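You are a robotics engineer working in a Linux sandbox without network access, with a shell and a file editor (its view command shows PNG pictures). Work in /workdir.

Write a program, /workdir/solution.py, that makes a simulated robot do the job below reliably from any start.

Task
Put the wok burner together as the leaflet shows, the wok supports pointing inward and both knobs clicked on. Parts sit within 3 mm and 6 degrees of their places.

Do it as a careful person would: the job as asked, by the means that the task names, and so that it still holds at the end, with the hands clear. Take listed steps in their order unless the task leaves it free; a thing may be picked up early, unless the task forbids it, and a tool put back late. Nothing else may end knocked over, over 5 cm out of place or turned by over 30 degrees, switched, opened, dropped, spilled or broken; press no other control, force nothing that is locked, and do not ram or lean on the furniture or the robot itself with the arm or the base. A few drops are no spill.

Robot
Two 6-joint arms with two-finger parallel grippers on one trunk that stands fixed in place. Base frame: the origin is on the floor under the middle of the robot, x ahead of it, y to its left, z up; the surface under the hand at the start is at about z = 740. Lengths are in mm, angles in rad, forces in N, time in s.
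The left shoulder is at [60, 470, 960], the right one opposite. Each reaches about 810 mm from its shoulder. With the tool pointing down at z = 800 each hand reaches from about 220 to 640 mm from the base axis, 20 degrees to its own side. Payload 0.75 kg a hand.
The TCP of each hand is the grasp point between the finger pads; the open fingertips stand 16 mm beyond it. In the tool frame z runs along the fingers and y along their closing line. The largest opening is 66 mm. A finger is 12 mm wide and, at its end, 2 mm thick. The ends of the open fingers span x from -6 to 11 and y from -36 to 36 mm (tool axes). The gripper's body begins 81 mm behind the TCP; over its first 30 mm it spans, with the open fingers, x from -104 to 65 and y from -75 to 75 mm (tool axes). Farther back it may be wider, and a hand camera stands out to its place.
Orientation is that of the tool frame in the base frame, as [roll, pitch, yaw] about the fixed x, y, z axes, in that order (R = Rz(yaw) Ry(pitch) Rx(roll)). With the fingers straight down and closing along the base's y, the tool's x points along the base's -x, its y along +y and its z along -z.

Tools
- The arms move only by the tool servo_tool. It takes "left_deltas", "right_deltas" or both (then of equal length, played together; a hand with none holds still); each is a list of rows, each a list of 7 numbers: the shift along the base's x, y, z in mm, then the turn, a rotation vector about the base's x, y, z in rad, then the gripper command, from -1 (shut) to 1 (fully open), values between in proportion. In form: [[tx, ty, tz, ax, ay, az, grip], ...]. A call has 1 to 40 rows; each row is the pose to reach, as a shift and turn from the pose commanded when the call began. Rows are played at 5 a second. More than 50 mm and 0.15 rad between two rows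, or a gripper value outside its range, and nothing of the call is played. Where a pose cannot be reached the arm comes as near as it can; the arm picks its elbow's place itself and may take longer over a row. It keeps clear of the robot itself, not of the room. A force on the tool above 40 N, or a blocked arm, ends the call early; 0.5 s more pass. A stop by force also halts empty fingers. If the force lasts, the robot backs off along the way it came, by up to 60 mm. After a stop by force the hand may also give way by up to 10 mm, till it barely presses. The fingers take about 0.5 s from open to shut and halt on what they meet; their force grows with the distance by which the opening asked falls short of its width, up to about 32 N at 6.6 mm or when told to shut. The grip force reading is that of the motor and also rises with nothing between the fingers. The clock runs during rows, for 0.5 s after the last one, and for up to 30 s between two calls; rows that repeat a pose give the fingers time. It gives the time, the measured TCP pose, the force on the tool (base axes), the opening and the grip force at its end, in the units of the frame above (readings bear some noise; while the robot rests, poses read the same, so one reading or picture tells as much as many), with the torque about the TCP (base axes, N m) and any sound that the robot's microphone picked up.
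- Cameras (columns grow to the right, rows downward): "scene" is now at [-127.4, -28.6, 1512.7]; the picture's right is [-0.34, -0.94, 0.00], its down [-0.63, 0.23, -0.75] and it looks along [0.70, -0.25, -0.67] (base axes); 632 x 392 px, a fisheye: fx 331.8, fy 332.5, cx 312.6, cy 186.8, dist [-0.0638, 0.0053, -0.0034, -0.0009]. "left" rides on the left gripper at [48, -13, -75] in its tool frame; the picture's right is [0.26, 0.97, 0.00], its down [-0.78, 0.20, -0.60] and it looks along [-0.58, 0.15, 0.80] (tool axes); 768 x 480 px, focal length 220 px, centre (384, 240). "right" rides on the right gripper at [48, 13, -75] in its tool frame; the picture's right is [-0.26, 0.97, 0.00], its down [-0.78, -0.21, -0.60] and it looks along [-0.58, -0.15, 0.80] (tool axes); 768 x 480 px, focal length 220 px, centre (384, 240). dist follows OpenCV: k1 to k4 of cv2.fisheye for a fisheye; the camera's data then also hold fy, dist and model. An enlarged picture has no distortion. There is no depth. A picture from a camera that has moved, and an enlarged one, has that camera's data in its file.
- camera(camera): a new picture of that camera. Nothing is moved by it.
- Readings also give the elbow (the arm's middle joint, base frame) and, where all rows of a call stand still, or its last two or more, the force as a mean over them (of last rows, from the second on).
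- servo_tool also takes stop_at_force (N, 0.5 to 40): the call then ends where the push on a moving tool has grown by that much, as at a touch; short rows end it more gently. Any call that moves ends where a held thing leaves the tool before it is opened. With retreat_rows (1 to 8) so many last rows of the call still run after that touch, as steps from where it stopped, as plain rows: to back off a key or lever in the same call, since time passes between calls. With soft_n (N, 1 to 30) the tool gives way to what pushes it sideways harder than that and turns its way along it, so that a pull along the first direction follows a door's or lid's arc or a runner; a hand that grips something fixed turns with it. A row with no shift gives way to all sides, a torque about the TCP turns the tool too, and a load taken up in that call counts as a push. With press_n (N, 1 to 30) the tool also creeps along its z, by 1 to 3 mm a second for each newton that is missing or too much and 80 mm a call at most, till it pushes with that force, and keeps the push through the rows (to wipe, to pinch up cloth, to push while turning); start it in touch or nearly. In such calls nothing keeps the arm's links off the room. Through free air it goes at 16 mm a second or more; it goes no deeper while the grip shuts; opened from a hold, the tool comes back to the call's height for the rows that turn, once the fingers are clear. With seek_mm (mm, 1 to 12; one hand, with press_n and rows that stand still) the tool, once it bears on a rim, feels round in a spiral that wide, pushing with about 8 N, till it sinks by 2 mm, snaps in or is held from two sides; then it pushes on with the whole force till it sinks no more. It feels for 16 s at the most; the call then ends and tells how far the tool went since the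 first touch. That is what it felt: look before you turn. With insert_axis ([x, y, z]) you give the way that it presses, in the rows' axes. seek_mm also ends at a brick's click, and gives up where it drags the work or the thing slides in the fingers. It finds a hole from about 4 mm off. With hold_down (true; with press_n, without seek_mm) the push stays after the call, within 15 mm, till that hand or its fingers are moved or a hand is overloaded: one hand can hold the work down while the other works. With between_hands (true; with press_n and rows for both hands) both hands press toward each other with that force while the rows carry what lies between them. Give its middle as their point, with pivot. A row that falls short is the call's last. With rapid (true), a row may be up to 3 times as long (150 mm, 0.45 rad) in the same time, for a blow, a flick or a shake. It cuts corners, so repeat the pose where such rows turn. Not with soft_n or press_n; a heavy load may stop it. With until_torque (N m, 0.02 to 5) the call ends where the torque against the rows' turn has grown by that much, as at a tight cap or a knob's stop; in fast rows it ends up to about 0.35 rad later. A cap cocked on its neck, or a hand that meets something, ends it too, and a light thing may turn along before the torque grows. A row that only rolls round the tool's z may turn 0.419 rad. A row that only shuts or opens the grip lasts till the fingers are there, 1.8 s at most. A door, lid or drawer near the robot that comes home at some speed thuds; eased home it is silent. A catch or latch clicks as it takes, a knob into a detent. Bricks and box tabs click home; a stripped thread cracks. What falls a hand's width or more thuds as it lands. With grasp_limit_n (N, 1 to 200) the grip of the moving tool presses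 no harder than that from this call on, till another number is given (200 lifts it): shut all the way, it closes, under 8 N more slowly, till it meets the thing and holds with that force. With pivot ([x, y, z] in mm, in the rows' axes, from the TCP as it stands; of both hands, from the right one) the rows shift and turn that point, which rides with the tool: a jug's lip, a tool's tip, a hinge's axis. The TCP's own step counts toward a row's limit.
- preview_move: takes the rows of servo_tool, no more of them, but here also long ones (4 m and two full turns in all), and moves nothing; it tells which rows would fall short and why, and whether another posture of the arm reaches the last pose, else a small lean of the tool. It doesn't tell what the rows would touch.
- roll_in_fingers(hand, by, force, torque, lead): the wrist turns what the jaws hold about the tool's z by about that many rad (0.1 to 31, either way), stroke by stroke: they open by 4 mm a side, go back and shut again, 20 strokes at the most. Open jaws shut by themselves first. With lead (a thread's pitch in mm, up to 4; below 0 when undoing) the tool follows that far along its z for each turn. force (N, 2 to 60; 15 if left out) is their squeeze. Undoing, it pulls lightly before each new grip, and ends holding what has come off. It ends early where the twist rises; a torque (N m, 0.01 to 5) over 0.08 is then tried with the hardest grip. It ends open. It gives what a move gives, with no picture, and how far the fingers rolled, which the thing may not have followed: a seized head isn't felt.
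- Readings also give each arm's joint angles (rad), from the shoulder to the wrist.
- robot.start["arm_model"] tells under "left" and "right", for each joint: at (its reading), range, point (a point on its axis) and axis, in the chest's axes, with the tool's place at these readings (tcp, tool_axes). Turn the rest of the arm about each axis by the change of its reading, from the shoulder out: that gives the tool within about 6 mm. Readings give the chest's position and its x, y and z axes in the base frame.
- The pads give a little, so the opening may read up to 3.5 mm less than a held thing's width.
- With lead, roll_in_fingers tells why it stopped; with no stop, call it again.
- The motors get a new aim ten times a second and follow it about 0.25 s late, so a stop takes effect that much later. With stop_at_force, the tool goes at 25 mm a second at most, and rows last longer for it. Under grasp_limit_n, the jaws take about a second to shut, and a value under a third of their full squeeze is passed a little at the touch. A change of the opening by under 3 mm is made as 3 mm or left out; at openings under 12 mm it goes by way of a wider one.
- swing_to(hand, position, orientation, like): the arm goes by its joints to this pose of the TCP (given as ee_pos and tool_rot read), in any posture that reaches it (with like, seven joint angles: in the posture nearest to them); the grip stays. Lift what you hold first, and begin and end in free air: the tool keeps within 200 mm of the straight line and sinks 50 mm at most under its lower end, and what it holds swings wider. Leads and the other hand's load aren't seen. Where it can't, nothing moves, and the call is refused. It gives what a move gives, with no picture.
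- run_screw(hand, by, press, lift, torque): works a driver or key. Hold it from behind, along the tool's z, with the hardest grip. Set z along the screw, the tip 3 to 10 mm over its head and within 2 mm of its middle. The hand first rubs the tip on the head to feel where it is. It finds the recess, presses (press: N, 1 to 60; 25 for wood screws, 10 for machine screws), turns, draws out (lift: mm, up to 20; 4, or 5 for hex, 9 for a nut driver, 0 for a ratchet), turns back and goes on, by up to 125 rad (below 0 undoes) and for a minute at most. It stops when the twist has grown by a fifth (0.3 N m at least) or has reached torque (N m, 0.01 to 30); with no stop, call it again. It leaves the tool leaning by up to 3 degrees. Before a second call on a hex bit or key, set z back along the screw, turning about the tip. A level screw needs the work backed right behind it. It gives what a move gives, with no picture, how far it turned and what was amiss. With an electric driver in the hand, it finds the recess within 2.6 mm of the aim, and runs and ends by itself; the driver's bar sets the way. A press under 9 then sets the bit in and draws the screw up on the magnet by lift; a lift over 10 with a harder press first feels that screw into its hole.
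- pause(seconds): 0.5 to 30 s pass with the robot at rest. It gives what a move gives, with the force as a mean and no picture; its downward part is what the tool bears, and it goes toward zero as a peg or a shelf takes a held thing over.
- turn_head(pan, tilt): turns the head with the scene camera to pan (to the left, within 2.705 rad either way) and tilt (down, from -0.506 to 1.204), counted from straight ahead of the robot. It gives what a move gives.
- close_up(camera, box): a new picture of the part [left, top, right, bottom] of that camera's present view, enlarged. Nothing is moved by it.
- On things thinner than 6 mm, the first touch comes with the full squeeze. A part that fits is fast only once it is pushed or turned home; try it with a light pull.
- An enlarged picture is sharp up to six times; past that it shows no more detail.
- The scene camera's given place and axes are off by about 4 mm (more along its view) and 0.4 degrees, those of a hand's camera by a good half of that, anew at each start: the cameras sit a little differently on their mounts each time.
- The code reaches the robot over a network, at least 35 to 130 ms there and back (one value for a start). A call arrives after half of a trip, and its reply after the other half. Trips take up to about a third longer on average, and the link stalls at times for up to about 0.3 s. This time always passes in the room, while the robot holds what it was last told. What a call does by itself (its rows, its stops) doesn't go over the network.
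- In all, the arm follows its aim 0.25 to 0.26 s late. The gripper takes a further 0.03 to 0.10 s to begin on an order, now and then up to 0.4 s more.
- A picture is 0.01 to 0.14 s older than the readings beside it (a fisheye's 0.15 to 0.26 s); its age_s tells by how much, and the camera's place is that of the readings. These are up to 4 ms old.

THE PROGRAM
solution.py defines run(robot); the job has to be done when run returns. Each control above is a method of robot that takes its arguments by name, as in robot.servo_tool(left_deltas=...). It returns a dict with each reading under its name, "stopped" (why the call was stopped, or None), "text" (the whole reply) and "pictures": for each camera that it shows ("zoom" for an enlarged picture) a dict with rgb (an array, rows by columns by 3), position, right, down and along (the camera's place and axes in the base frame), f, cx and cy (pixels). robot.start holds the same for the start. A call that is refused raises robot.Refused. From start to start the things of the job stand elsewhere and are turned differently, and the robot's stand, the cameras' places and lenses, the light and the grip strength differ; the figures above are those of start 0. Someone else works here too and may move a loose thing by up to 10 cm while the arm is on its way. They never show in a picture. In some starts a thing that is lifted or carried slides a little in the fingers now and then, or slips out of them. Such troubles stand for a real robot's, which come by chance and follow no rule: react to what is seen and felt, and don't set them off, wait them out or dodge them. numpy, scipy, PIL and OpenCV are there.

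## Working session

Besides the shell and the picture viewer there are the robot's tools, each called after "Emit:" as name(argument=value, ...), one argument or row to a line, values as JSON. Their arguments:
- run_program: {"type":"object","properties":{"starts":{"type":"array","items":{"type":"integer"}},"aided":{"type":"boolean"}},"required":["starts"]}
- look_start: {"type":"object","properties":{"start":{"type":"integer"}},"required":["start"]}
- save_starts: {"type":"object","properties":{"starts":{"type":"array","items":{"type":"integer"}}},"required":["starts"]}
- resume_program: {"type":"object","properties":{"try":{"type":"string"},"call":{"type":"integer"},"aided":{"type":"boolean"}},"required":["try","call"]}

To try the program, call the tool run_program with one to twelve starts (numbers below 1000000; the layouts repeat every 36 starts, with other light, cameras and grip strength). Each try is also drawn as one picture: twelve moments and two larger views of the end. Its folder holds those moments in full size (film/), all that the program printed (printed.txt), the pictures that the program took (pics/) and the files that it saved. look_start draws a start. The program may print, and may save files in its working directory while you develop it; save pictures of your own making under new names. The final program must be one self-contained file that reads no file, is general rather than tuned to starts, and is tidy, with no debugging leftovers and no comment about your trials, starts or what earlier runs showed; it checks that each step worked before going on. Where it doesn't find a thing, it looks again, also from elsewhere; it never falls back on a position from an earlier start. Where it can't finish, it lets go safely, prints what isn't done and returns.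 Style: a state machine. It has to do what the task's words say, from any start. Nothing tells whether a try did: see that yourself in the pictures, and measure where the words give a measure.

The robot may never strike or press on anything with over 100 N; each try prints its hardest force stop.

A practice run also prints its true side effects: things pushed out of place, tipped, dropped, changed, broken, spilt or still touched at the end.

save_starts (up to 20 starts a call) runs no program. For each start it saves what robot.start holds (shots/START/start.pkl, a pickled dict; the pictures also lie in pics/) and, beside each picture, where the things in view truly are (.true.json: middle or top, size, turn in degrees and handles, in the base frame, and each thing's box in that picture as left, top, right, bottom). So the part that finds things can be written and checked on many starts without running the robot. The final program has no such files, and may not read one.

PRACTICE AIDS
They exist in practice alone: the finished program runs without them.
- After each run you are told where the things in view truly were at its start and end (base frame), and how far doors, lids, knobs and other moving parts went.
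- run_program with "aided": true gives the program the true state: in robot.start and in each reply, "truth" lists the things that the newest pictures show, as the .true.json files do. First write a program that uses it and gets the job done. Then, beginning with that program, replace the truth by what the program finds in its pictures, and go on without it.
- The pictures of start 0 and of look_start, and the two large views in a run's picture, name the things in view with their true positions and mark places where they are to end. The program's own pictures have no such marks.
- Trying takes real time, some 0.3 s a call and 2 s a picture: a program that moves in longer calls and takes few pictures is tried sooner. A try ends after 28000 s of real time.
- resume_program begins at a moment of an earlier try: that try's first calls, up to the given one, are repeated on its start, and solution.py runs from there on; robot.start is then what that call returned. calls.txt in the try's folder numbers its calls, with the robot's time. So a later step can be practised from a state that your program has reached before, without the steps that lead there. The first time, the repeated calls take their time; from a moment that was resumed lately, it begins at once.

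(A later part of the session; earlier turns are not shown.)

```bash
cd /workdir && cat src/d_parts.py src/e_arm.py
```

```text
# ---------------------------------------------------------------- the parts (mm, z up from their feet)

POST, PEG_FOOT, RAIL_TOP = 90.0, 71.5, 25.0
STEM_X, STEM_Y, KNOB_FOOT = -124.0, 34.0, 33.5
PIN_CIRCLE, PIN_FOOT = 46.0, 38.9
PLATFORM_FRONT, PLATFORM_TOP = 183.0, 101.0


def frame_shape():
    s = Shape(3.0)
    for k in range(4):
        side = upright(0, 0, 0, k * math.pi / 2)
        corner = side @ upright(POST, POST, 0, math.pi / 4)
        s.box((-10.75, 10.75), (-10.75, 10.75), (1.2, 71.3), BLUE, corner, bevel=1.0)
        s.box((-5.95, 5.95), (-5.95, 5.95), (70, 90), BLUE, corner)
        s.box((84.1, 95.9), (-88, 88), (14, 24.8), BLUE, side)
        s.box((87.5, 93.5), (-6, 6), (24, 34), BLUE, side, drawn=False)
    s.box((-112, 88), (-6.5, 6.5), (13.9, 24.3), BLUE)
    s.box((-6.2, 6.2), (-88, 88), (13.9, 24.3), BLUE)
    s.turned([(8.9, 24), (8.9, 55.3), (6.9, 57.3), (0, 57.3)], BRASS)
    s.box((-137.8, -110.3), (-54.8, 54.8), (0, 31.3), BRASS, bevel=1.8)
    for y in (-STEM_Y, STEM_Y):
        s.turned([(3.5, 31), (3.5, 46.2), (2.5, 47.2), (0, 47.2)], STEEL, STEM_X, y)
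    return s


def finger_shape(gap, grown=0.0):
    s = Shape(2.0)
    g = grown
    for side in (-1, 1):
        def at(rows):
            return [(x, side * (gap / 2 + y), z) for x, y, z in rows]
        tip = [(x, y, 16 + g) for x in (-0.8 - g, 8.6 + g) for y in (0, 0.4 + g)]
        neck = [(x, y, -45) for x in (-13.5 - g, 21.7 + g) for y in (0, 24 + g)]
        bulge = [(21 + (10 + g) * math.cos(a), y, -54 + (10 + g) * math.sin(a))
                 for a in np.arange(8) * math.pi / 4 for y in (0, 24)]
        s.block(at(tip + neck), BLACK)
        s.block(at(bulge + [(-16, 0, -45), (-18, 0, -60), (-18, 24, -60)]), BLACK, drawn=False)
        s.block(at(itertools.product((-16, 24), (0, 26), (-58, -85))), BLACK, drawn=False)
    return s


def cap_shape(radius):
    return Shape(1.5).turned([(0, 0), (radius - 0.1, 0), (radius - 0.1, 17.8), (radius + 2, 17.8), (radius + 2, 23.4),
                              (radius + 0.5, 24.9), (0, 24.9)], BRASS)


def knob_shape(paint):
    return Shape(1.5).turned([(0, 0), (15.7, 0), (15.7, 20.1), (13.8, 22), (0, 22)], paint)


def support_shape():
    """The arm points along -x."""
    s = Shape(1.5).turned([(0, 0), (15, 0), (15, 32.5), (13.5, 34), (0, 34)], BLACK)
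    corners = (-12, 20.2), (-12, 33.9), (-64, 27.6), (-64, 21.2)
    return s.block([(x, y, z) for y in (-4.25, 4.25) for x, z in corners], BLACK)


def head_shape():
    s = Shape(2.0).turned([(0, 0), (16, 0), (16, 38), (0, 38)], BLACK)
    s.turned([(8, 38), (8, 53.4), (6.5, 54.9), (0, 54.9)], STEEL)
    for k in range(6):
        spoke = upright(0, 0, 0, k * math.pi / 3)
        x, y, _ = apply(spoke, (PIN_CIRCLE, 0, 0))
        s.box((10, 40), (-5.6, 5.6), (27.7, 37.6), BLACK, spoke)
        s.turned([(0, 28.8), (11, 28.8), (11, 38), (0, 38)], BLACK, x, y)
        s.turned([(6, 38), (6, 53.4), (4.5, 54.9), (0, 54.9)], STEEL, x, y)
    return s


def pan_shape():
    return Shape(3.0, True).turned([(9.7, 0), (72, 0), (78, 18), (74.9, 18), (69, 2.9), (9.7, 2.9), (9.7, 0)], WHITE)


def ring_shape():
    return Shape(3.0, True).turned([(84.5, 0), (87, 0), (87, 60), (84.5, 60), (84.5, 0)], GREY)


def leaflet_shape():
    """An A3 board that leans back, seen from the middle of its foot."""
    s = Shape(8.0, True).box((0, 4), (-210, 210), (0, 297), WHITE, pose(turn=rot((0, 23 * DEG, 0))))
    return s.box((20, 130), (-200, 200), (0, 40), WHITE, drawn=False)


def surroundings_shape():
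    """What to keep clear of round the worktop, seen from the frame: the wall, the side table and its load."""
    s = Shape().box((460, 520), (-700, 700), (0, 600), WHITE, drawn=False)
    s.box((10, 460), (-800, -538), (0, 128), WHITE, drawn=False)
    return s.box((110, 460), (-800, -620), (0, 350), WHITE, drawn=False)


def platform_shape():
    """The robot's own platform and the feet of its arms, seen from the base axis at the worktop's height."""
    s = Shape().box((0, PLATFORM_FRONT), (-700, 700), (0, PLATFORM_TOP), BLACK, drawn=False)
    for y in (-470, 470):
        s.turned([(85, 0), (85, 145), (63, 145), (63, 185), (48, 185), (48, 290), (0, 290)], BLACK, 60, y)
    return s


@dataclasses.dataclass(eq=False)
class Kind:
    name: str
    shape: Shape
    count: int = 1
    height: float = 0.0
    radius: float = 0.0       # of the circle that it takes up on the table
    turns: int = 0            # how often it looks the same in a full turn; 0 if round
    entry: float = 0.0        # how high above its seat it meets what takes it
    weight: float = 0.0       # N
    width: float = 0.0        # between the fingers
    holds: tuple = ()         # ways to grip it: at what height, and how far beyond the TCP
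    wall: float = 0.0         # the radius of the wall that is gripped, if it is not taken across its middle
    slant: float = 0.0        # of that wall
    tumbles: tuple = ()       # how it may come to lie after a fall: degrees about x, then about y
    axes: tuple = (0, 180)    # the headings (degrees) at which it is then gripped

    def yaws(self, step):
        period = 2 * math.pi / self.turns if self.turns else step
        return np.arange(round(period / step)) * step

    def heights(self, T):
        """Its lowest and its highest point at a pose."""
        z = apply(T, self.shape.edges[:, :3])[:, 2]
        return z.min(), z.max()

    def rests(self):
        """The poses in which it can lie on a level surface, with its middle over the origin. The first is upright."""
        turns = Rotation.from_euler("xy", [(0, 0), *self.tumbles], degrees=True).as_matrix()
        poses = [pose(turn=R) @ pose(-UP * self.height / 2) for R in turns]
        return [shifted(T, -UP * self.heights(T)[0]) for T in poses]


FRAME = Kind("frame", frame_shape(), height=90, radius=145, turns=1)
LEAFLET = Kind("leaflet", leaflet_shape(), height=275, radius=250, turns=1)
SURROUNDINGS = Kind("surroundings", surroundings_shape(), radius=800)
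PLATFORM = Kind("platform", platform_shape(), radius=800)
PAN = Kind("drip pan", pan_shape(), 1, 18, 78, 0, 32.3, 1.0, 3, ((13, 9.5),), wall=74.5, slant=21 * DEG)
HEAD = Kind("burner head", head_shape(), 1, 55, 57, 6, 29.3, 1.8, 16, ((51, 9.5),), tumbles=((39.6, 0),), axes=(90, 270))
LARGE_CAP = Kind("large cap", cap_shape(15), 1, 25, 17, 0, 16, 0.5, 34, ((20, 4), (21, 11)), tumbles=((0, 83), (0, 180)))
SMALL_CAP = Kind("small cap", cap_shape(11), 6, 25, 13, 0, 16, 0.3, 26, ((20, 4), (21, 11)), tumbles=((0, 83), (0, 180)))
RING = Kind("wind ring", ring_shape(), 1, 60, 87, 0, 10, 1.5, 2.5, ((49, 4),), wall=85.7)
SUPPORT = Kind("wok support", support_shape(), 4, 34, 65, 1, 18, 0.7, 30, ((24, 4), (28, 11)),
               tumbles=((0, -23), (90, -10), (-90, -10), (180, 0)), axes=(0, 180, 80, 100, 260, 280))
RED_KNOB, BLACK_KNOB = (Kind(name, knob_shape(paint), 1, 22, 16, 0, 14, 0.1, 31, ((12, 7.5), (16, 11)), tumbles=((0, 90),))
                        for name, paint in (("red knob", RED), ("black knob", BLACK)))
CAPS, KNOBS = (LARGE_CAP, SMALL_CAP), (RED_KNOB, BLACK_KNOB)
SNUG = (SUPPORT, *KNOBS)
STEPS = (PAN, HEAD, LARGE_CAP, SMALL_CAP, RING, SUPPORT, RED_KNOB, BLACK_KNOB)    # in the leaflet's order


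class Thing:
    def __init__(self, kind, T):
        self.kind, self.pose = kind, T
        self.seat = None                  # the number of its seat, once it is in place
        self.drawn = None, None           # its heights as last drawn into a relief

    @property
    def middle(self):
        return apply(self.pose, UP * self.kind.height / 2)

    @property
    def stands(self):
        return self.pose[2, 2] > 0.98

    @property
    def body(self):
        return self.kind.shape, self.pose

    def bounds(self, margin):
        """Points round it, to aim a camera by."""
        radius, angles = self.kind.radius + margin, np.arange(8) * math.pi / 4
        return apply(self.pose, [(radius * math.cos(a), radius * math.sin(a), z)
                                 for a in angles for z in (-margin / 2, self.kind.height + margin / 2)])


# ---------------------------------------------------------------- the arms

SIDES = ("left", "right")

# How far a joint trails its command (rad): by its own weight, by friction, and by friction under that weight.
SAG = np.array([0, 19.5, 7.0, 0, 0, 0]) * 1e-3
FRICTION = np.array([3.0, 8.0, 6.5, 2.5, 4.5, 3.0]) * 1e-3
DRAG = np.array([0, 10.0, 1.5, 0, 0, 0]) * 1e-3
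STIFFNESS = np.array([40, 120, 250, 15, 37, 8]) * 1e3            # N mm per rad
UNSTRAINED = np.array([1, 0.3, 0.5, 1, 1, 1])                    # the share of the friction that may stay wound up
LEEWAY = np.array([150, 35, 100, 150, 120, 150]) * 1e-3          # rad to keep from the joints' limits
MISREADING = np.array([15, 15, 18, 40, 35, 45]) * 1e-3           # rad by which the joints may be read wrong


def spin(angle, axis):
    """Rotation matrices about x, y or z (axis 0, 1 or 2) for an array of angles."""
    i, j = (axis + 1) % 3, (axis + 2) % 3
    R = np.zeros(np.shape(angle) + (3, 3))
    R[..., axis, axis] = 1
    R[..., i, i] = R[..., j, j] = np.cos(angle)
    R[..., j, i] = np.sin(angle)
    R[..., i, j] = -R[..., j, i]
    return R


def tool_turn(heading, lean, slant=0.0):
    """Fingers down, leaning toward the heading; the camera looks that way from behind them."""
    return spin(heading, 2) @ spin(slant, 0) @ spin(math.pi - np.asarray(lean), 1)


class Chain:
    """An arm's geometry. Joints: waist, shoulder, elbow, forearm roll, wrist bend, tool roll."""

    def __init__(self, start, side):
        model = start["arm_model"][side]
        points = np.array(model["point"]) + start["chest position"]
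        upper = points[3] - points[1]
        self.shoulder = points[1]
        self.upper, self.fore = norm(upper), norm(points[5] - points[3])
        self.hand = norm(np.array(model["tcp"]) + start["chest position"] - points[5])
        self.crook = angle_between(upper, UP) - model["at"][1]
        self.limits = np.array(model["range"])[[0, 1, 3, 4, 5, 6]]

    def _links(self, q):
        q = np.moveaxis(q, -1, 0)
        waist = spin(q[0], 2)
        elbow = self.shoulder + (waist @ spin(q[1] + self.crook, 1))[..., 2] * self.upper
        fore = waist @ spin(q[1] + q[2], 1)
        wrist = elbow + fore[..., 2] * self.fore
        rolled = fore @ spin(q[3], 2)
        R = rolled @ spin(q[4], 1) @ spin(q[5], 2)
        axes = UP, waist[..., 1], waist[..., 1], fore[..., 2], rolled[..., 1], R[..., 2]
        return pose(wrist + R[..., 2] * self.hand, R), axes, (self.shoulder, self.shoulder, elbow, wrist, wrist, wrist)

    def forward(self, q):
        return self._links(q)[0]

    def jacobian(self, q, point):
        """The shift of a point that rides with the tool, and its turn, for each joint."""
        axes, pivots = map(np.array, self._links(q)[1:])
        return np.vstack([np.cross(axes, point - pivots).T, axes.T])

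    def load(self, q):
        """The share of the arm's own weight that bears on each joint."""
        _, shoulder, elbow, roll, bend, _ = np.moveaxis(q, -1, 0)
        fore = np.sin(shoulder + elbow) * (1 + 0.25 * np.cos(bend)) + 0.25 * np.cos(shoulder + elbow) * np.sin(bend) * np.cos(roll)
        return np.multiply.outer(np.sin(shoulder + self.crook), [0, 1, 0, 0, 0, 0]) + np.multiply.outer(fore, [0, 0.6, 1, 0, 0, 0])

    def inverse(self, T):
        """Joints for one pose or many, and the millimetres of reach that are left."""
        R = T[..., :3, :3]
        x, y, z = np.moveaxis(T[..., :3, 3] - R[..., 2] * self.hand - self.shoulder, -1, 0)
        wanted = np.sqrt(x * x + y * y + z * z)
        far = np.clip(wanted, 40, self.upper + self.fore - 2)
        rise = np.arctan2(np.hypot(x, y), z)
        upper = rise - np.arccos((far ** 2 + self.upper ** 2 - self.fore ** 2) / (2 * far * self.upper))
        fore = rise + np.arccos((far ** 2 + self.fore ** 2 - self.upper ** 2) / (2 * far * self.fore))
        waist, shoulder = np.arctan2(y, x), upper - self.crook
        W = np.swapaxes(spin(waist, 2) @ spin(fore, 1), -1, -2) @ R
        q = [waist, shoulder, fore - shoulder, np.arctan2(W[..., 1, 2], W[..., 0, 2]),
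             np.arccos(np.clip(W[..., 2, 2], -1, 1)), np.arctan2(W[..., 2, 1], -W[..., 2, 0])]
        return np.stack(q, -1), self.upper + self.fore - wanted


class Blocked(Exception):
    """A move ended early, or far from its aim."""


class Arm:
    """Moves one arm by its joints, leading each by its lag, and keeps track of how its readings err."""

    def __init__(self, robot, side):
        self.robot, self.side = robot, side
        self.chain = Chain(robot.start, side)
        self.heard = ""
        self.note(robot.start)
        self.command = self.joints
        self.opening = 66.0                           # as commanded
        self.way = np.zeros(6)                        # the sense in which each joint moved last
        self.burden = 0.0, np.zeros(3)                # the weight that it bears, and where (tool axes)
        self.trim = np.zeros(6)                       # lag beyond the usual, with this burden
        self.errors = np.zeros(6)                     # true minus read joint angles
        self.doubt = np.diag(MISREADING ** 2)         # their covariance
        self.shunned = []                             # postures in which it was blocked
        self.home = pose((260, self.chain.shoulder[1] * 1.02, 1040), tool_turn(0, 10 * DEG))
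        self.parked = False

    def note(self, reply):
        turn = Rotation.from_euler("xyz", reply[self.side + "_tool_rot"]).as_matrix()
        self.read = pose(reply[self.side + "_ee_pos"], turn)
        self.gap = reply[self.side + "_finger_gap"]
        self.force = np.array(reply[self.side + "_force"])
        self.flipped = reply[self.side + "_joint angles"][5] < 0
        self.heard += reply["text"]

    @property
    def joints(self):
        return self.chain.inverse(self.read)[0]

    @property
    def tool(self):
        """Where the tool is believed to be."""
        return self.chain.forward(self.joints + self.errors)

    def solve(self, T):
        return self.chain.inverse(T)[0] - self.errors

    def strain(self, T):
        """A cost that grows near the end of the reach, a joint's limit or a straight wrist."""
        q, spare = self.chain.inverse(T)
        q -= self.errors
        room = (np.minimum(q - self.chain.limits[:, 0], self.chain.limits[:, 1] - q) / LEEWAY).min(-1)
        bend = q[..., 4]
        cost = (3 * ramp(spare, 45, 10) ** 2 + 3 * ramp(bend, 0.65, 0.25) ** 2 + 3 * ramp(room, 3.3, 1) ** 2
                + 0.25 * q[..., 3] ** 2 + 0.12 * q[..., 5] ** 2)
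        for posture in self.shunned:
            cost = cost + 5 * (np.abs(q - posture).max(-1) < 0.2)
        return np.where((spare > 5) & (bend > 0.25) & (room > 1) & (np.abs(q[..., 3]) < 1.9), cost, np.inf)

    def overload(self, T, weight):
        """A cost that grows as the shoulder nears the most that it can lift."""
        reach = np.linalg.norm(T[..., :2, 3] - self.chain.shoulder[:2], axis=-1)
        load = self.chain.load(self.chain.inverse(T)[0])[..., 1] + weight * reach / 3000
        return 12 * np.maximum((load - 1.72) / 0.18, 0) ** 3

    def bear(self, weight, point=np.zeros(3)):
        self.burden, self.trim = (weight, point), np.zeros(6)

    def lag(self, q, way):
        load, (weight, point) = self.chain.load(q), self.burden
        droop = self.chain.jacobian(q, apply(self.chain.forward(q), point))[2] * weight / STIFFNESS
        return way * (FRICTION + DRAG * np.abs(load)) - SAG * load + droop + self.trim

    def heed(self, reply):
        """Takes in the reply to a move."""
        self.note(reply)
        trace_reply(self, reply)  # dev
        if "commanded pose is now the measured one" in reply["text"]:
            self.command, self.way = self.joints, np.zeros(6)
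        if reply["stopped"] or "out of reach" in reply["text"]:
            raise Blocked(reply["stopped"] or "out of reach")

    def swing(self, T):
        """Swings through free air to a pose as read, after which the commanded pose is known."""
        angles = Rotation.from_matrix(T[:3, :3]).as_euler("xyz")
        q = self.chain.inverse(T)[0]
        reply = self.robot.swing_to(hand=self.side, position=T[:3, 3].tolist(), orientation=angles.tolist(),
                                    like=np.insert(q, 2, 0).tolist())
        self.command, self.way = q, np.zeros(6)
        self.heed(reply)

    def swing_home(self):
        self.swing(self.home)
        self.parked = True

    def retreat(self):
        """Rises clear of whatever has stopped it. Short of its aim it knows its command only roughly, till it swings."""
        self.shunned.append(self.joints)
        self.trim, self.doubt = np.zeros(6), self.doubt + np.diag((MISREADING / 3) ** 2)
        if self.flipped:
            return self.swing(self.home)
        with contextlib.suppress(Blocked):
            self.glide(shifted(self.tool, UP * 60), 8.0)
        try:
            self.swing(self.chain.forward(self.joints - [0, 0.06, 0, 0, 0, 0]))
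        except self.robot.Refused:
            self.swing(self.home)

    def rows_between(self, a, b):
        """Joint positions after a, up to b, no farther apart than two rows may be."""
        A, B = self.chain.forward(a), self.chain.forward(b)
        if norm(B[:3, 3] - A[:3, 3]) < 48 and norm(rotvec(B @ inv(A))) < 0.145:
            return [b]
        return self.rows_between(a, (a + b) / 2) + self.rows_between((a + b) / 2, b)

    def play(self, commands):
        """Plays joint commands, one a row."""
        grip = float(np.clip(self.opening / 33 - 1, -1, 1))
        path = [q for a, b in zip([self.command, *commands], commands) for q in self.rows_between(a, b)]
        self.parked = False
        while path:
            origin, rows = self.chain.forward(self.command), []
            while path and len(rows) < 40 and (not rows or norm(rows[-1][3:6]) < 2.4):
                self.command = path.pop(0)
                T = self.chain.forward(self.command)
                rows.append([*(T[:3, 3] - origin[:3, 3]).tolist(), *rotvec(T @ inv(origin)).tolist(), grip])
            self.heed(self.robot.servo_tool(**{self.side + "_deltas": rows}))

    def track(self, aims):
        """Leads the joints through the aims, and tells by how much they fell short of the last."""
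        start = reached = self.joints
        command, commands = self.command, []
        for aim in aims:
            moving = np.abs(aim - reached) > 0.0005
            self.way = np.where(moving, np.sign(aim - reached), self.way)
            reached = np.where(moving, aim, reached)
            command = np.where(reached != start, reached + self.lag(reached, self.way), command)
            commands.append(command)
        self.play(commands)
        log_move(self, start, reached, len(aims))  # dev
        return reached - self.joints

    def follow(self, corners, speed=40.0):
        """Goes through the given joint positions at about speed millimetres a row, easing off and in."""
        corners = [self.joints, *corners]
        dense = [corners[0]]
        for a, b in zip(corners, corners[1:]):
            count = int(np.abs(b - a).max() / 0.03) + 1
            dense += [a + (b - a) * (k + 1) / count for k in range(count)]
        poses = self.chain.forward(np.array(dense))
        steps = [max(norm(B[:3, 3] - A[:3, 3]), 330 * norm(rotvec(B @ inv(A))), 130 * np.abs(b - a).max())
                 for A, B, a, b in zip(poses, poses[1:], dense, dense[1:])]
        length = np.cumsum([0, *steps])
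        for count in itertools.count(1):
            paces = np.minimum(1, 0.3 * np.minimum(np.arange(count, 0, -1), np.arange(1, count + 1)))
            if paces.sum() * speed >= length[-1]:
                break
        marks = np.cumsum(paces) / paces.sum() * length[-1]
        self.track(np.array([np.interp(marks, length, column) for column in np.array(dense).T]).T)
        if norm(self.read[:3, 3] - poses[-1][:3, 3]) > 20 or self.flipped:
            raise Blocked("fell short")

    def line(self, start, end):
        """Joint positions along a straight move of the tool. Where the wrist would straighten, it stays as it is."""
        turn, shift = rotvec(end @ inv(start)), end[:3, 3] - start[:3, 3]
        count = int(max(norm(shift) / 8, norm(turn) / 0.04)) + 1
        path, stiff = [self.solve(start)], False
        for share in (np.arange(count) + 1) / count:
            q = self.solve(twist(start[:3, 3], shift * share, turn * share) @ start)
            stiff = stiff or q[4] < min(0.2, path[-1][4])
            path.append(np.clip(np.r_[q[:3], path[-1][3:]] if stiff else q, *(self.chain.limits + [0.02, -0.02]).T))
        return path

    def glide(self, goal, speed=10.0):
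        self.follow(self.line(self.tool, goal), speed)

    def nudge(self, goal, pace=2.0, free=False):
        """A short, slow move. One through free air also shows how much the joints lag."""
        start, aim = self.joints, self.solve(goal)
        count = int(norm(goal[:3, 3] - self.tool[:3, 3]) / pace) + 1
        short = self.track([start + (aim - start) * (k + 1) / count for k in range(count)])
        if free:
            self.trim = np.clip(self.trim + 0.3 * np.clip(short, -0.012, 0.012), -0.008, 0.008)

    def push(self, force, point, rows=4):
        """Adds a force (N, base axes) at a point to what the tool exerts."""
        step = self.chain.jacobian(self.joints + self.errors, point)[:3].T @ force / STIFFNESS
        self.play([self.command + step * (k + 1) / rows for k in range(rows)])

    def ease(self):
        """Takes any push off the tool, without moving it."""
        q = self.joints
        self.play([np.clip(self.command, q + self.lag(q, -UNSTRAINED), q + self.lag(q, UNSTRAINED))])

    def fingers(self, opening, rows=3):
        self.opening = opening
        self.play([self.command] * rows)
```

```bash
cd /workdir && cat src/f_eyes.py src/g_plan.py
```

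```text
# ---------------------------------------------------------------- the cameras

TABLE = 740.0


def table_colour(view, middle, half):
    """The colour of the bare table round a place, from a view with untouched colours."""
    marks = np.linspace(-half, half, 40)
    pixels = view.project([[(middle[0] + x, middle[1] + y, TABLE) for x in marks] for y in marks])
    colours = view.sample(pixels)[lookup(view.clear, pixels) > 0.9]
    light = colours.sum(1)
    low, high = np.percentile(light, (50, 85))
    return colours[(light >= low) & (light <= high)].mean(0)


def enlargement(lens, points):
    """The box of a camera's picture that takes in the points."""
    pixels = np.clip(lens.project(points), 0, lens.size - 1)
    low, high = pixels.min(0), pixels.max(0)
    shape = lens.size if lens.dist is None else np.full(2, lens.size.min())
    half = shape / 2 * np.clip(((high - low) / shape).max(), 0.17, 0.99)
    middle = np.clip((low + high) / 2, half, lens.size - half)
    return np.r_[middle - half, middle + half].tolist()


class HandCamera:
    """Takes a hand's pictures, and learns from what they show where the hand really is."""

    def __init__(self, arm):
        self.arm = arm
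        self.lens = View(arm.robot.start["pictures"][arm.side], (1, 1, 1))
        self.given = self.mount = inv(arm.read) @ self.lens.pose
        self.white = np.ones(3)
        self.last_joints = arm.joints

    @property
    def fingers(self):
        return finger_shape(self.arm.gap, 1.0), self.arm.tool

    def take(self, points=None):
        """A new picture, enlarged to take in the points if there are any."""
        arm = self.arm
        if points is None:
            picture = arm.robot.camera(camera=arm.side)["pictures"][arm.side]
        else:
            self.lens.pose = arm.tool @ self.mount
            picture = arm.robot.close_up(camera=arm.side, box=enlargement(self.lens, points))["pictures"]["zoom"]
        view = View(picture, self.white)
        view.meta = {k: picture[k] for k in ("position", "f", "cx", "cy")}, self.white  # dev
        arm.read = view.pose @ inv(self.given)
        view.pose = arm.tool @ self.mount
        view.screen([self.fingers])
        view.image /= np.clip(np.percentile(view.image[::6, ::6].mean(2), 85), 0.45, 1.1)
        travel = min(norm(arm.joints - self.last_joints), 1.0)
        arm.doubt = arm.doubt + np.eye(6) * (0.001 + 0.004 * travel) ** 2
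        self.last_joints = arm.joints
        return view

    def adjust(self, place):
        """Takes the table's colour from round a place, and the camera's true mount from the fingers."""
        picture = self.arm.robot.camera(camera=self.arm.side)["pictures"][self.arm.side]
        view = View(picture, (1, 1, 1))
        view.screen([self.fingers])
        self.white = table_colour(view, place, 150)
        view = View(picture, self.white)
        view.pose = self.given
        match = fit(view, [(finger_shape(self.arm.gap), np.eye(4))], view.eye, spread(1.5, 1.5, 0.15, 0.15), (4, 2, 1.4))
        if match.quality > 0.3:
            self.mount = inv(match.motion) @ self.given

    def locate(self, view, thing, looseness, screens=(), span=0.0, yaws=(0.0,), least=0.4, riders=()):
        """Fits the thing, with any that ride on it, and shares the difference between its pose and the arm's errors."""
        arm, pivot, shape = self.arm, thing.middle, thing.kind.shape
        bodies, screens = [thing.body, *(rider.body for rider in riders)], [self.fingers, *screens]
        J = arm.chain.jacobian(arm.joints + arm.errors, pivot)
        covariance = J @ arm.doubt @ J.T + looseness
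        starts, step = [np.eye(4)], max(2.5, span / 12)
        if span:
            found = scan(view, shape, [twist(thing.middle, 0, UP * yaw) @ thing.pose for yaw in yaws], span, step)[0]
            starts.append(found @ inv(thing.pose))
        log_fit("locate", view, bodies, screens, pivot=pivot, covariance=covariance, motion=starts[-1], step=step)  # dev
        match = max((fit(view, bodies, pivot, covariance, (2 * step, step, 1.2, 0.8), screens, start)
                     for start in starts), key=lambda match: match.quality)
        glimpse = thing.kind is FRAME and match.count < 80          # a single rail would fit in many places
        if match.quality < 0.5 and not glimpse:
            doubt = arm.doubt + np.diag((MISREADING / 3) ** 2)
            wider = J @ doubt @ J.T + looseness
            starts = [pose(view.pose[:3, :2] @ offset) for offset in itertools.product((-9, -4.5, 0, 4.5, 9), repeat=2)]
            other = search(view, bodies, pivot, wider, starts, screens)
            trace("  searched", match.quality, other.quality)  # dev
            if other.quality > match.quality + 0.15:
                match, covariance, arm.doubt = other, wider, doubt
        if match.quality < least:
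            return 0.0
        share = looseness @ np.linalg.solve(covariance, np.r_[apply(match.motion, pivot) - pivot, rotvec(match.motion)])
        moved = twist(pivot, share[:3], share[3:])
        arm.errors = arm.chain.inverse(moved @ inv(match.motion) @ arm.tool)[0] - arm.joints
        blend = covariance + np.linalg.inv(match.information + 1e-6 * np.eye(6))
        arm.doubt = arm.doubt - arm.doubt @ J.T @ np.linalg.solve(blend, J @ arm.doubt)
        view.pose = arm.tool @ self.mount
        thing.pose = moved @ thing.pose
        return match.quality

    def measure(self, view, kind, grasp, screens=()):
        """How a held part lies in the fingers: the tool's pose in the part's frame, and how well that fits.

        If it is not where it was, it may have slid down, swung about the line between the pads, or sagged."""
        tool = self.arm.tool
        part, pivot = tool @ inv(grasp), apply(tool, PINCH)
        bodies, screens = [(kind.shape, part)], [self.fingers, *screens]
        log_fit("hold", view, bodies, screens, pivot=pivot, tool=tool)  # dev
        best = fit(view, bodies, pivot, spread(0.8, 0.8, 1.2, 1.2), (2, 1.2, 0.8), screens)
        if best.quality < 0.55:
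            starts = [twist(pivot, -UP * slide, tool[:3, 1] * swing * DEG)
                      for slide in (0, 4, 8, -3) for swing in (0, -7, 7, -14, 14, -22, 22)]
            if kind.wall:
                starts += [twist(pivot, 0, tool[:3, :3] @ turn * DEG) for turn in itertools.product((-8, -4, 4, 8), (-6, 0, 6), (0,))]
            other = search(view, bodies, pivot, spread(1.5, 2, 3, 3), starts, screens)
            best = other if other.quality > best.quality + 0.15 else best
        return inv(best.motion @ part) @ tool, best.quality


# ---------------------------------------------------------------- planning

HEADINGS = np.arange(72) * 5 * DEG
LEANS = np.arange(-20, 61, 5) * DEG
PINCH = np.array([2.5, 0.0, 7.0])       # about where the pads touch a part, in tool axes
HOVER = 45.0                            # how high above a grip the hand first looks
TABLE_EDGE = -208.0                     # seen from the frame


def gripper_points(opening):
    """Points on the skin of the fingers, the gripper's body and the camera, in tool axes."""
    points = []
    for z in (16, 11, 6, 0, -7, -15, -24, -34, -45, -56, -68):
        share = min((16 - z) / 61, 1.0)
        back, front, thick = -2 - 12 * share, 9.5 + 13 * share + 9 * (z < -40), 2 + 22 * share
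        points += [(x, side * (opening / 2 + y), z) for side in (-1, 1) for y in (0, thick / 2, thick)
                   for x in np.linspace(back, front, 3)]
    points += [(x, y, -78) for x in (-18, 0, 18) for y in np.linspace(-75, 75, 11)]
    points += [(x, y, z) for x, z in ((35, -68), (53, -68), (60, -78), (66, -95), (66, -125)) for y in np.linspace(-36, 36, 5)]
    points += [(x, y, -90) for x in np.linspace(-104, -30, 6) for y in np.linspace(-40, 40, 5)]
    points += [(x, y, z) for x, y in ((-112, -40), (-112, 40), (0, -75), (0, 75)) for z in (-115, -150)]
    points += [(x, y, z) for x in (-45, 45) for y in (-45, 45) for z in (-190, -240)]
    return np.array(points)


class Relief:
    """The heights of the table and of what stands on it."""

    def __init__(self, things, cell=2.0, corner=(60, -800), size=(940, 1500), margins=(2, 6, 10)):
        self.cell, self.corner = cell, np.array(corner, float)
        heights = np.full((int(size[0] / cell), int(size[1] / cell)), TABLE, np.float32)
        for thing in things:
            reach = max(thing.kind.radius, thing.kind.height) + 10
            low, high = self.cells(thing.pose[:2, 3] + [[-reach], [reach]], heights.shape)
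            patch = heights[low[0]:high[0], low[1]:high[1]]
            patch[:] = np.maximum(patch, self.tops(thing, tuple(low), tuple(high)))
        discs = [cv2.getStructuringElement(cv2.MORPH_ELLIPSE, (2 * int(m / cell) + 1,) * 2) for m in margins]
        self.layers = [cv2.dilate(heights, disc) for disc in discs]

    def cells(self, places, shape):
        return np.clip(np.rint((places - self.corner) / self.cell).astype(int), 0, np.array(shape) - 1)

    def tops(self, thing, low, high):
        key = thing.pose.tobytes(), self.cell, low, high
        if thing.drawn[0] != key:
            xy = np.moveaxis(np.mgrid[low[0]:high[0], low[1]:high[1]], 0, -1) * self.cell + self.corner
            eye, back = thing.pose[:3, 3] + UP * 1e5, inv(thing.pose)
            feet = np.c_[xy.reshape(-1, 2), np.full(xy.size // 2, TABLE)]
            hits = np.minimum(thing.kind.shape.first_hit(apply(back, eye), apply(back, feet)), 1)
            thing.drawn = key, (eye[2] + hits * (TABLE - eye[2])).reshape(xy.shape[:2])
        return thing.drawn[1]

    def headroom(self, points):
        """For each margin, how far the lowest of each row of points stays above everything."""
        i, j = np.moveaxis(self.cells(points[..., :2], self.layers[0].shape), -1, 0)
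        return [(points[..., 2] - layer[i, j]).min(-1) for layer in self.layers]


def spread_points(poses, points):
    return points @ np.swapaxes(poses[..., :3, :3], -1, -2) + poses[..., None, :3, 3]


@functools.lru_cache(maxsize=None)
def grasps(kind):
    """Tool poses in the part's frame, a row for each lean, hold and side and a column for each heading, and their costs."""
    rows, costs = [], []
    for (height, pad), side, lean in itertools.product(kind.holds, (-1, 1) if kind.wall else (0,), LEANS):
        G = np.tile(np.eye(4), (len(HEADINGS), 1, 1))
        G[:, :3, :3] = tool_turn(HEADINGS, lean, -side * kind.slant)
        G[:, :3, 3] = spin(HEADINGS, 2)[..., 1] * side * kind.wall + UP * height - G[:, :3, :3] @ [PINCH[0], 0, pad]
        rows.append(G)
        costs.append(((lean - 10 * DEG) / (28 * DEG)) ** 2 + 0.8 * (pad > kind.holds[0][1]))
    G, cost = np.array(rows), np.tile(np.array(costs)[:, None], len(HEADINGS))
    if kind.turns:
        own = Relief([Thing(kind, upright(0, 0, TABLE))], 0.5, (-100, -100), (200, 200), (0.5, 3))
        touch, near = own.headroom(spread_points(G, gripper_points(kind.width + 5)) + UP * TABLE)
        cost = np.where(touch > 0.5, cost + 0.9 * (near < 0.5), np.inf)
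    return G, cost


def platform_cost(arm, poses, points):
    """The robot keeps clear of its platform by where it reads its gripper to be, and bearing down takes that lower."""
    x, _, z = np.moveaxis(spread_points(arm.chain.forward(arm.solve(poses)), points[points[:, 2] < -60]), -1, 0)
    gap = np.hypot(np.maximum(x - PLATFORM_FRONT, 0), np.maximum(z - 10 - TABLE - PLATFORM_TOP, 0)).min(-1)
    return np.where(gap > 4, 6 * ramp(gap, 22, 8) ** 2, np.inf)


def toil(arm, poses, relief, opening):
    """The cost of having the tool at each pose, and of getting there from above."""
    cost, points = np.maximum(arm.strain(poses), arm.strain(shifted(poses, UP * 50))), gripper_points(opening)
    fine = np.isfinite(cost)
    touch, near, wide = relief.headroom(spread_points(poses[fine], points))
    cost[fine] += np.where(touch > 2, 1.5 * (near < 2) + 0.5 * (wide < 2), np.inf)
    close = np.isfinite(cost) & (poses[..., 0, 3] < PLATFORM_FRONT + 250)
    cost[close] += platform_cost(arm, poses[close], points)
    return cost


def openings(kind):
    """How wide the fingers are to take the part, and to let it go."""
    return (kind.width + 12,) * 2 if kind.wall else (kind.width + 20, kind.width + 7)


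def taking_costs(arm, kind, T, relief):
    G, cost = grasps(kind)
    return cost + toil(arm, T @ G, relief, openings(kind)[0]) + arm.overload(T @ G, kind.weight)


def putting_costs(arm, kind, T, relief):
    """For each grasp, the least cost of putting the part at T in any turn that looks the same."""
    poses = T @ grasps(kind)[0]
    cost = toil(arm, poses, relief, openings(kind)[1]) + 0.25 * arm.overload(poses, kind.weight)
    if kind is RING:
        cost += 9 * ramp(np.arccos(-poses[..., 2, 2]), 18 * DEG, 42 * DEG) ** 2      # a lean brings the camera down to its rim
    repeats = kind.turns or len(HEADINGS)
    return np.tile(cost.reshape(len(cost), repeats, -1).min(1), repeats)


@dataclasses.dataclass
class Plan:
    cost: float
    grasp: np.ndarray             # the tool's pose in the part's frame
    arm: Arm
    part: Thing
    seat: int = None              # where the part goes: onto this seat, or else
    spot: np.ndarray = None       # to this pose on the table, to be taken anew
    landing: np.ndarray = None    # the pose into which it tips from there, if it is being stood up


def cheapest(kind, costs):
    index = np.unravel_index(costs.argmin(), costs.shape)
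    return float(costs[index]), grasps(kind)[0][index]


def direct_plans(arms, part, seats, relief):
    kind, plans = part.kind, []
    for arm in arms:
        taking = taking_costs(arm, kind, part.pose, relief)
        for number, seat in seats.items():
            plans.append(Plan(*cheapest(kind, taking + putting_costs(arm, kind, seat, relief)), arm, part, number))
    return plans


def free_spots(frame, relief, room, inset):
    """Places on the table with so much room round them and so far from its edge, the nearest to the robot's middle first."""
    spots = np.array([frame.pose @ pose((x, y, 0)) for x in np.arange(TABLE_EDGE + inset, 141, 20) for y in range(-420, 421, 20)])
    bare = cv2.distanceTransform((relief.layers[0] < TABLE + 0.5).astype(np.uint8), cv2.DIST_L2, 5) * relief.cell
    rooms = bare[tuple(relief.cells(spots[:, :2, 3], bare.shape).T)]
    return sorted(spots[rooms >= min(room, rooms.max() - 10)], key=lambda T: math.hypot(T[0, 3] - 250, T[1, 3]))


def some_of(items, count):
    """Up to count of the items: most of the first ones, and few of the last."""
    return [items[k] for k in np.unique((np.linspace(0, 1, count) ** 3 * len(items)).astype(int)) if k < len(items)]


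def crowding(kind, spot, relief):
    """For each heading of a part at a spot, the cost of its standing near other things."""
    poses = np.tile(spot, (len(HEADINGS), 1, 1))
    poses[:, :3, :3] = spot[:3, :3] @ spin(HEADINGS, 2)
    _, near, wide = relief.headroom(spread_points(poses, kind.shape.edges[::3, :3]))
    return np.where(near > -1, 2.0 * (wide < -1), np.inf)


def relay_plan(arms, part, seats, frame, relief):
    """The best way to set the part down where, and so turned that, a hand can then bring it to a seat."""
    kind, (G, own) = part.kind, grasps(part.kind)
    taking = [taking_costs(arm, kind, part.pose, relief) for arm in arms]
    seating = [own + np.min([putting_costs(arm, kind, S, relief) for S in seats.values()], 0) for arm in arms]
    best, foot = Plan(np.inf, G[0, 0], arms[0], part), kind.wall or 16
    spots = [(spot, crowding(kind, spot, relief)) for spot in free_spots(frame, relief, foot + 12, min(foot + 12, 60))]
    for spot, crowded in some_of([pair for pair in spots if np.isfinite(pair[1]).any()], 60):
        there = [taking_costs(arm, kind, spot, relief) - np.minimum(own, 99) for arm in arms]
        for k in np.flatnonzero(np.isfinite(crowded if kind.turns else crowded[:1])):
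            turned = [np.roll(cost, -k, axis=1) for cost in there]
            at_once = min((a + b).min() for a, b in zip(turned, seating))
            by_a_third_grip = [(a + own).min() + b.min() + 3 for a, b in zip(turned, seating)]
            for arm, a, b, by_other_hand in zip(arms, taking, turned, by_a_third_grip[::-1]):
                cost, grasp = cheapest(kind, a + (b if kind.turns else b.min(1, keepdims=True)))
                cost += crowded[k] + min(at_once, by_other_hand)
                if cost < best.cost:
                    best = Plan(cost, grasp, arm, part, spot=spot @ upright(0, 0, 0, HEADINGS[k]))
    return best


@functools.lru_cache(maxsize=None)
def odd_grasps(kind):
    """Fingertip grasps for a part that lies askew: a row for each heading and end, a column for each lean all round."""
    ends = (49,) if kind is HEAD else (kind.holds[-1][0] - 1, 9)
    G = np.tile(np.eye(4), (len(kind.axes) * len(ends), len(HEADINGS), 1, 1))
    for row, (heading, height) in zip(G, itertools.product(kind.axes, ends)):
        row[:, :3, :3] = tool_turn(heading * DEG, HEADINGS)
        row[:, :3, 3] = UP * height - row[:, :3, :3] @ [PINCH[0], 0, 10]
    x, y, z = np.moveaxis(spread_points(np.linalg.inv(G), kind.shape.edges[:, :3]), -1, 0)
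    share = np.minimum((16 - z) / 61, 1)
    beside = np.maximum(np.maximum(-0.8 - 12.7 * share - x, x - 8.6 - 13.1 * share), z - 16)
    swept = (np.abs(y) > kind.width / 2 + 1) & (np.abs(y) < openings(kind)[0] / 2 + 3 + 22 * share)
    room = np.where(swept | (z < -60), beside, 10).min(-1)
    beyond = np.abs(G[..., 2, 3] + 16 * G[..., 2, 2] - kind.height / 2) > kind.height / 2 - 4
    return G, np.where(room > 1, 3 * ramp(room, 5, 1) + 3 * beyond, np.inf)


def odd_costs(arm, kind, poses, relief):
    """For each pose of the part, the cost of each odd grasp. The fingers have to close level."""
    G, costs = odd_grasps(kind)[0], []
    for batch in np.array_split(poses, len(poses) // 24 + 1):
        tools = batch[:, None, None] @ G
        lean = np.arctan2(-tools[..., 2, 0], -tools[..., 2, 2])
        level = (np.abs(tools[..., 2, 1]) < 0.06) & (lean > -38 * DEG) & (lean < 57 * DEG)
        costs.append(np.full(level.shape, np.inf))
        costs[-1][level] = (toil(arm, tools[level], relief, openings(kind)[0]) + arm.overload(tools[level], kind.weight)
                            + ((lean[level] - 8 * DEG) / (30 * DEG)) ** 2)
    return np.concatenate(costs)


def righting_plan(arms, part, frame, relief):
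    """The first of at most three moves that stand a fallen part up. Each may leave it to tip the last bit by itself."""
    kind, (G, own) = part.kind, odd_grasps(part.kind)
    spots = some_of(free_spots(frame, relief, kind.radius + 40, 70), 16)
    places = np.array([spot @ upright(0, 0, 0, yaw) @ rest for rest in kind.rests for spot in spots for yaw in HEADINGS[::4]])
    slacks = np.arange(-1, 2) if kind is HEAD else np.arange(-5, 6)
    there = [odd_costs(arm, kind, shifted(places, UP * 5), relief) for arm in arms]
    left = np.where(places[:, 2, 2] > 0.98, np.linalg.norm(places[:, :3, 3] - part.middle, axis=1) / 400, np.inf)
    for _ in range(3):
        putting = [cost + left[:, None, None] for cost in there]
        onward = [np.array([np.roll(cost.min(0), -k, 1) + own + 0.08 * k * k + 4 for k in slacks]) for cost in putting]
        left = np.min([left] + [(cost + after.min(0)).min((1, 2)) for cost, after in zip(there, onward)], 0)
    count = kind.turns or len(HEADINGS)
    spins = np.array([upright(0, 0, 0, k * 2 * math.pi / count) for k in range(count)])
    totals = np.array([odd_costs(arm, kind, part.pose @ spins, relief)[:, None] + after for arm, after in zip(arms, onward)])
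    a, turn, slack, row, lean = np.unravel_index(totals.argmin(), totals.shape)
    last = (lean + slacks[slack]) % len(HEADINGS)
    landing, grasp = places[putting[a][:, row, last].argmin()], spins[turn] @ G[row, lean]
    spot = landing @ G[row, last] @ inv(grasp)
    return Plan(float(totals.min()), grasp, arms[a], part, None, shifted(spot, UP * (TABLE - kind.heights(spot)[0])),
                landing @ inv(spins[turn]))


def easiest_turn(arm, kind, T, grasp, relief, count):
    """Of count turns of the part at T, the one in which the hand best lets it go, and its cost."""
    options = np.array([T @ upright(0, 0, 0, k * 2 * math.pi / count) for k in range(count)])
    costs = toil(arm, options @ grasp, relief, openings(kind)[1])
    return options[costs.argmin()], float(costs.min())


def unloading_spot(arm, kind, grasp, meant, spots, relief):
    """The best pose on the table for a part that is held unlike it was meant: upright, or so near that it rights itself."""
    here, opening, options = (arm.tool @ inv(grasp))[:3, 3], openings(kind)[1], []
    for share in (0.0, 0.5, 1.0):
        tilted = pose(turn=rot(rotvec(meant @ inv(grasp)) * share))
        foot, tips = kind.heights(tilted)[0], apply(tilted @ grasp, gripper_points(opening))[:, 2].min() - 3
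        places = np.array(spots)[:, None] @ pose(turn=spin(HEADINGS[::2], 2)) @ shifted(tilted, -UP * min(foot, tips))
        costs = toil(arm, places @ grasp, relief, opening) + np.linalg.norm(places[..., :3, 3] - here, axis=-1) / 200
        costs += (angle_between(tilted[:3, 2], UP) / (8 * DEG)) ** 2 + max(foot - tips, 0) / 2
        options.append((costs.min(), places[np.unravel_index(costs.argmin(), costs.shape)]))
    return min(options, key=lambda option: option[0])


def route(arm, goal, relief, points):
    """Joint positions that lead up, and those that lead across and down to the goal, with the points (tool axes) kept clear."""
    start, best = arm.tool, None
    for height in TABLE + np.array([60, 100, 130, 160, 190, 220, 260, 300, 340]):
        up, down = (arm.line(T, shifted(T, UP * max(height - T[2, 3], 0))) for T in (start, goal))
        a, b = up[-1], down[-1]
        for tucked in (0.0, 0.25, 0.5):
            via = np.minimum((a + b) / 2 + tucked * np.array([0, -1, 1, 0, 0, 0]), arm.chain.limits[:, 1] - 0.1)
            shares = np.linspace(0, 1, int(np.abs(b - a).max() / 0.03) + 3)[:, None]
            path = np.vstack([a + (via - a) * shares, via + (b - via) * shares])
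            room = relief.headroom(spread_points(arm.chain.forward(path + arm.errors), points))[2].min()
            if best is None or room > best[0] + 3:
                best = room, (up, [via] + down[::-1])
            if room > 14:
                return best[1]
    trace("route room", best[0])  # dev
    return best[1]
```

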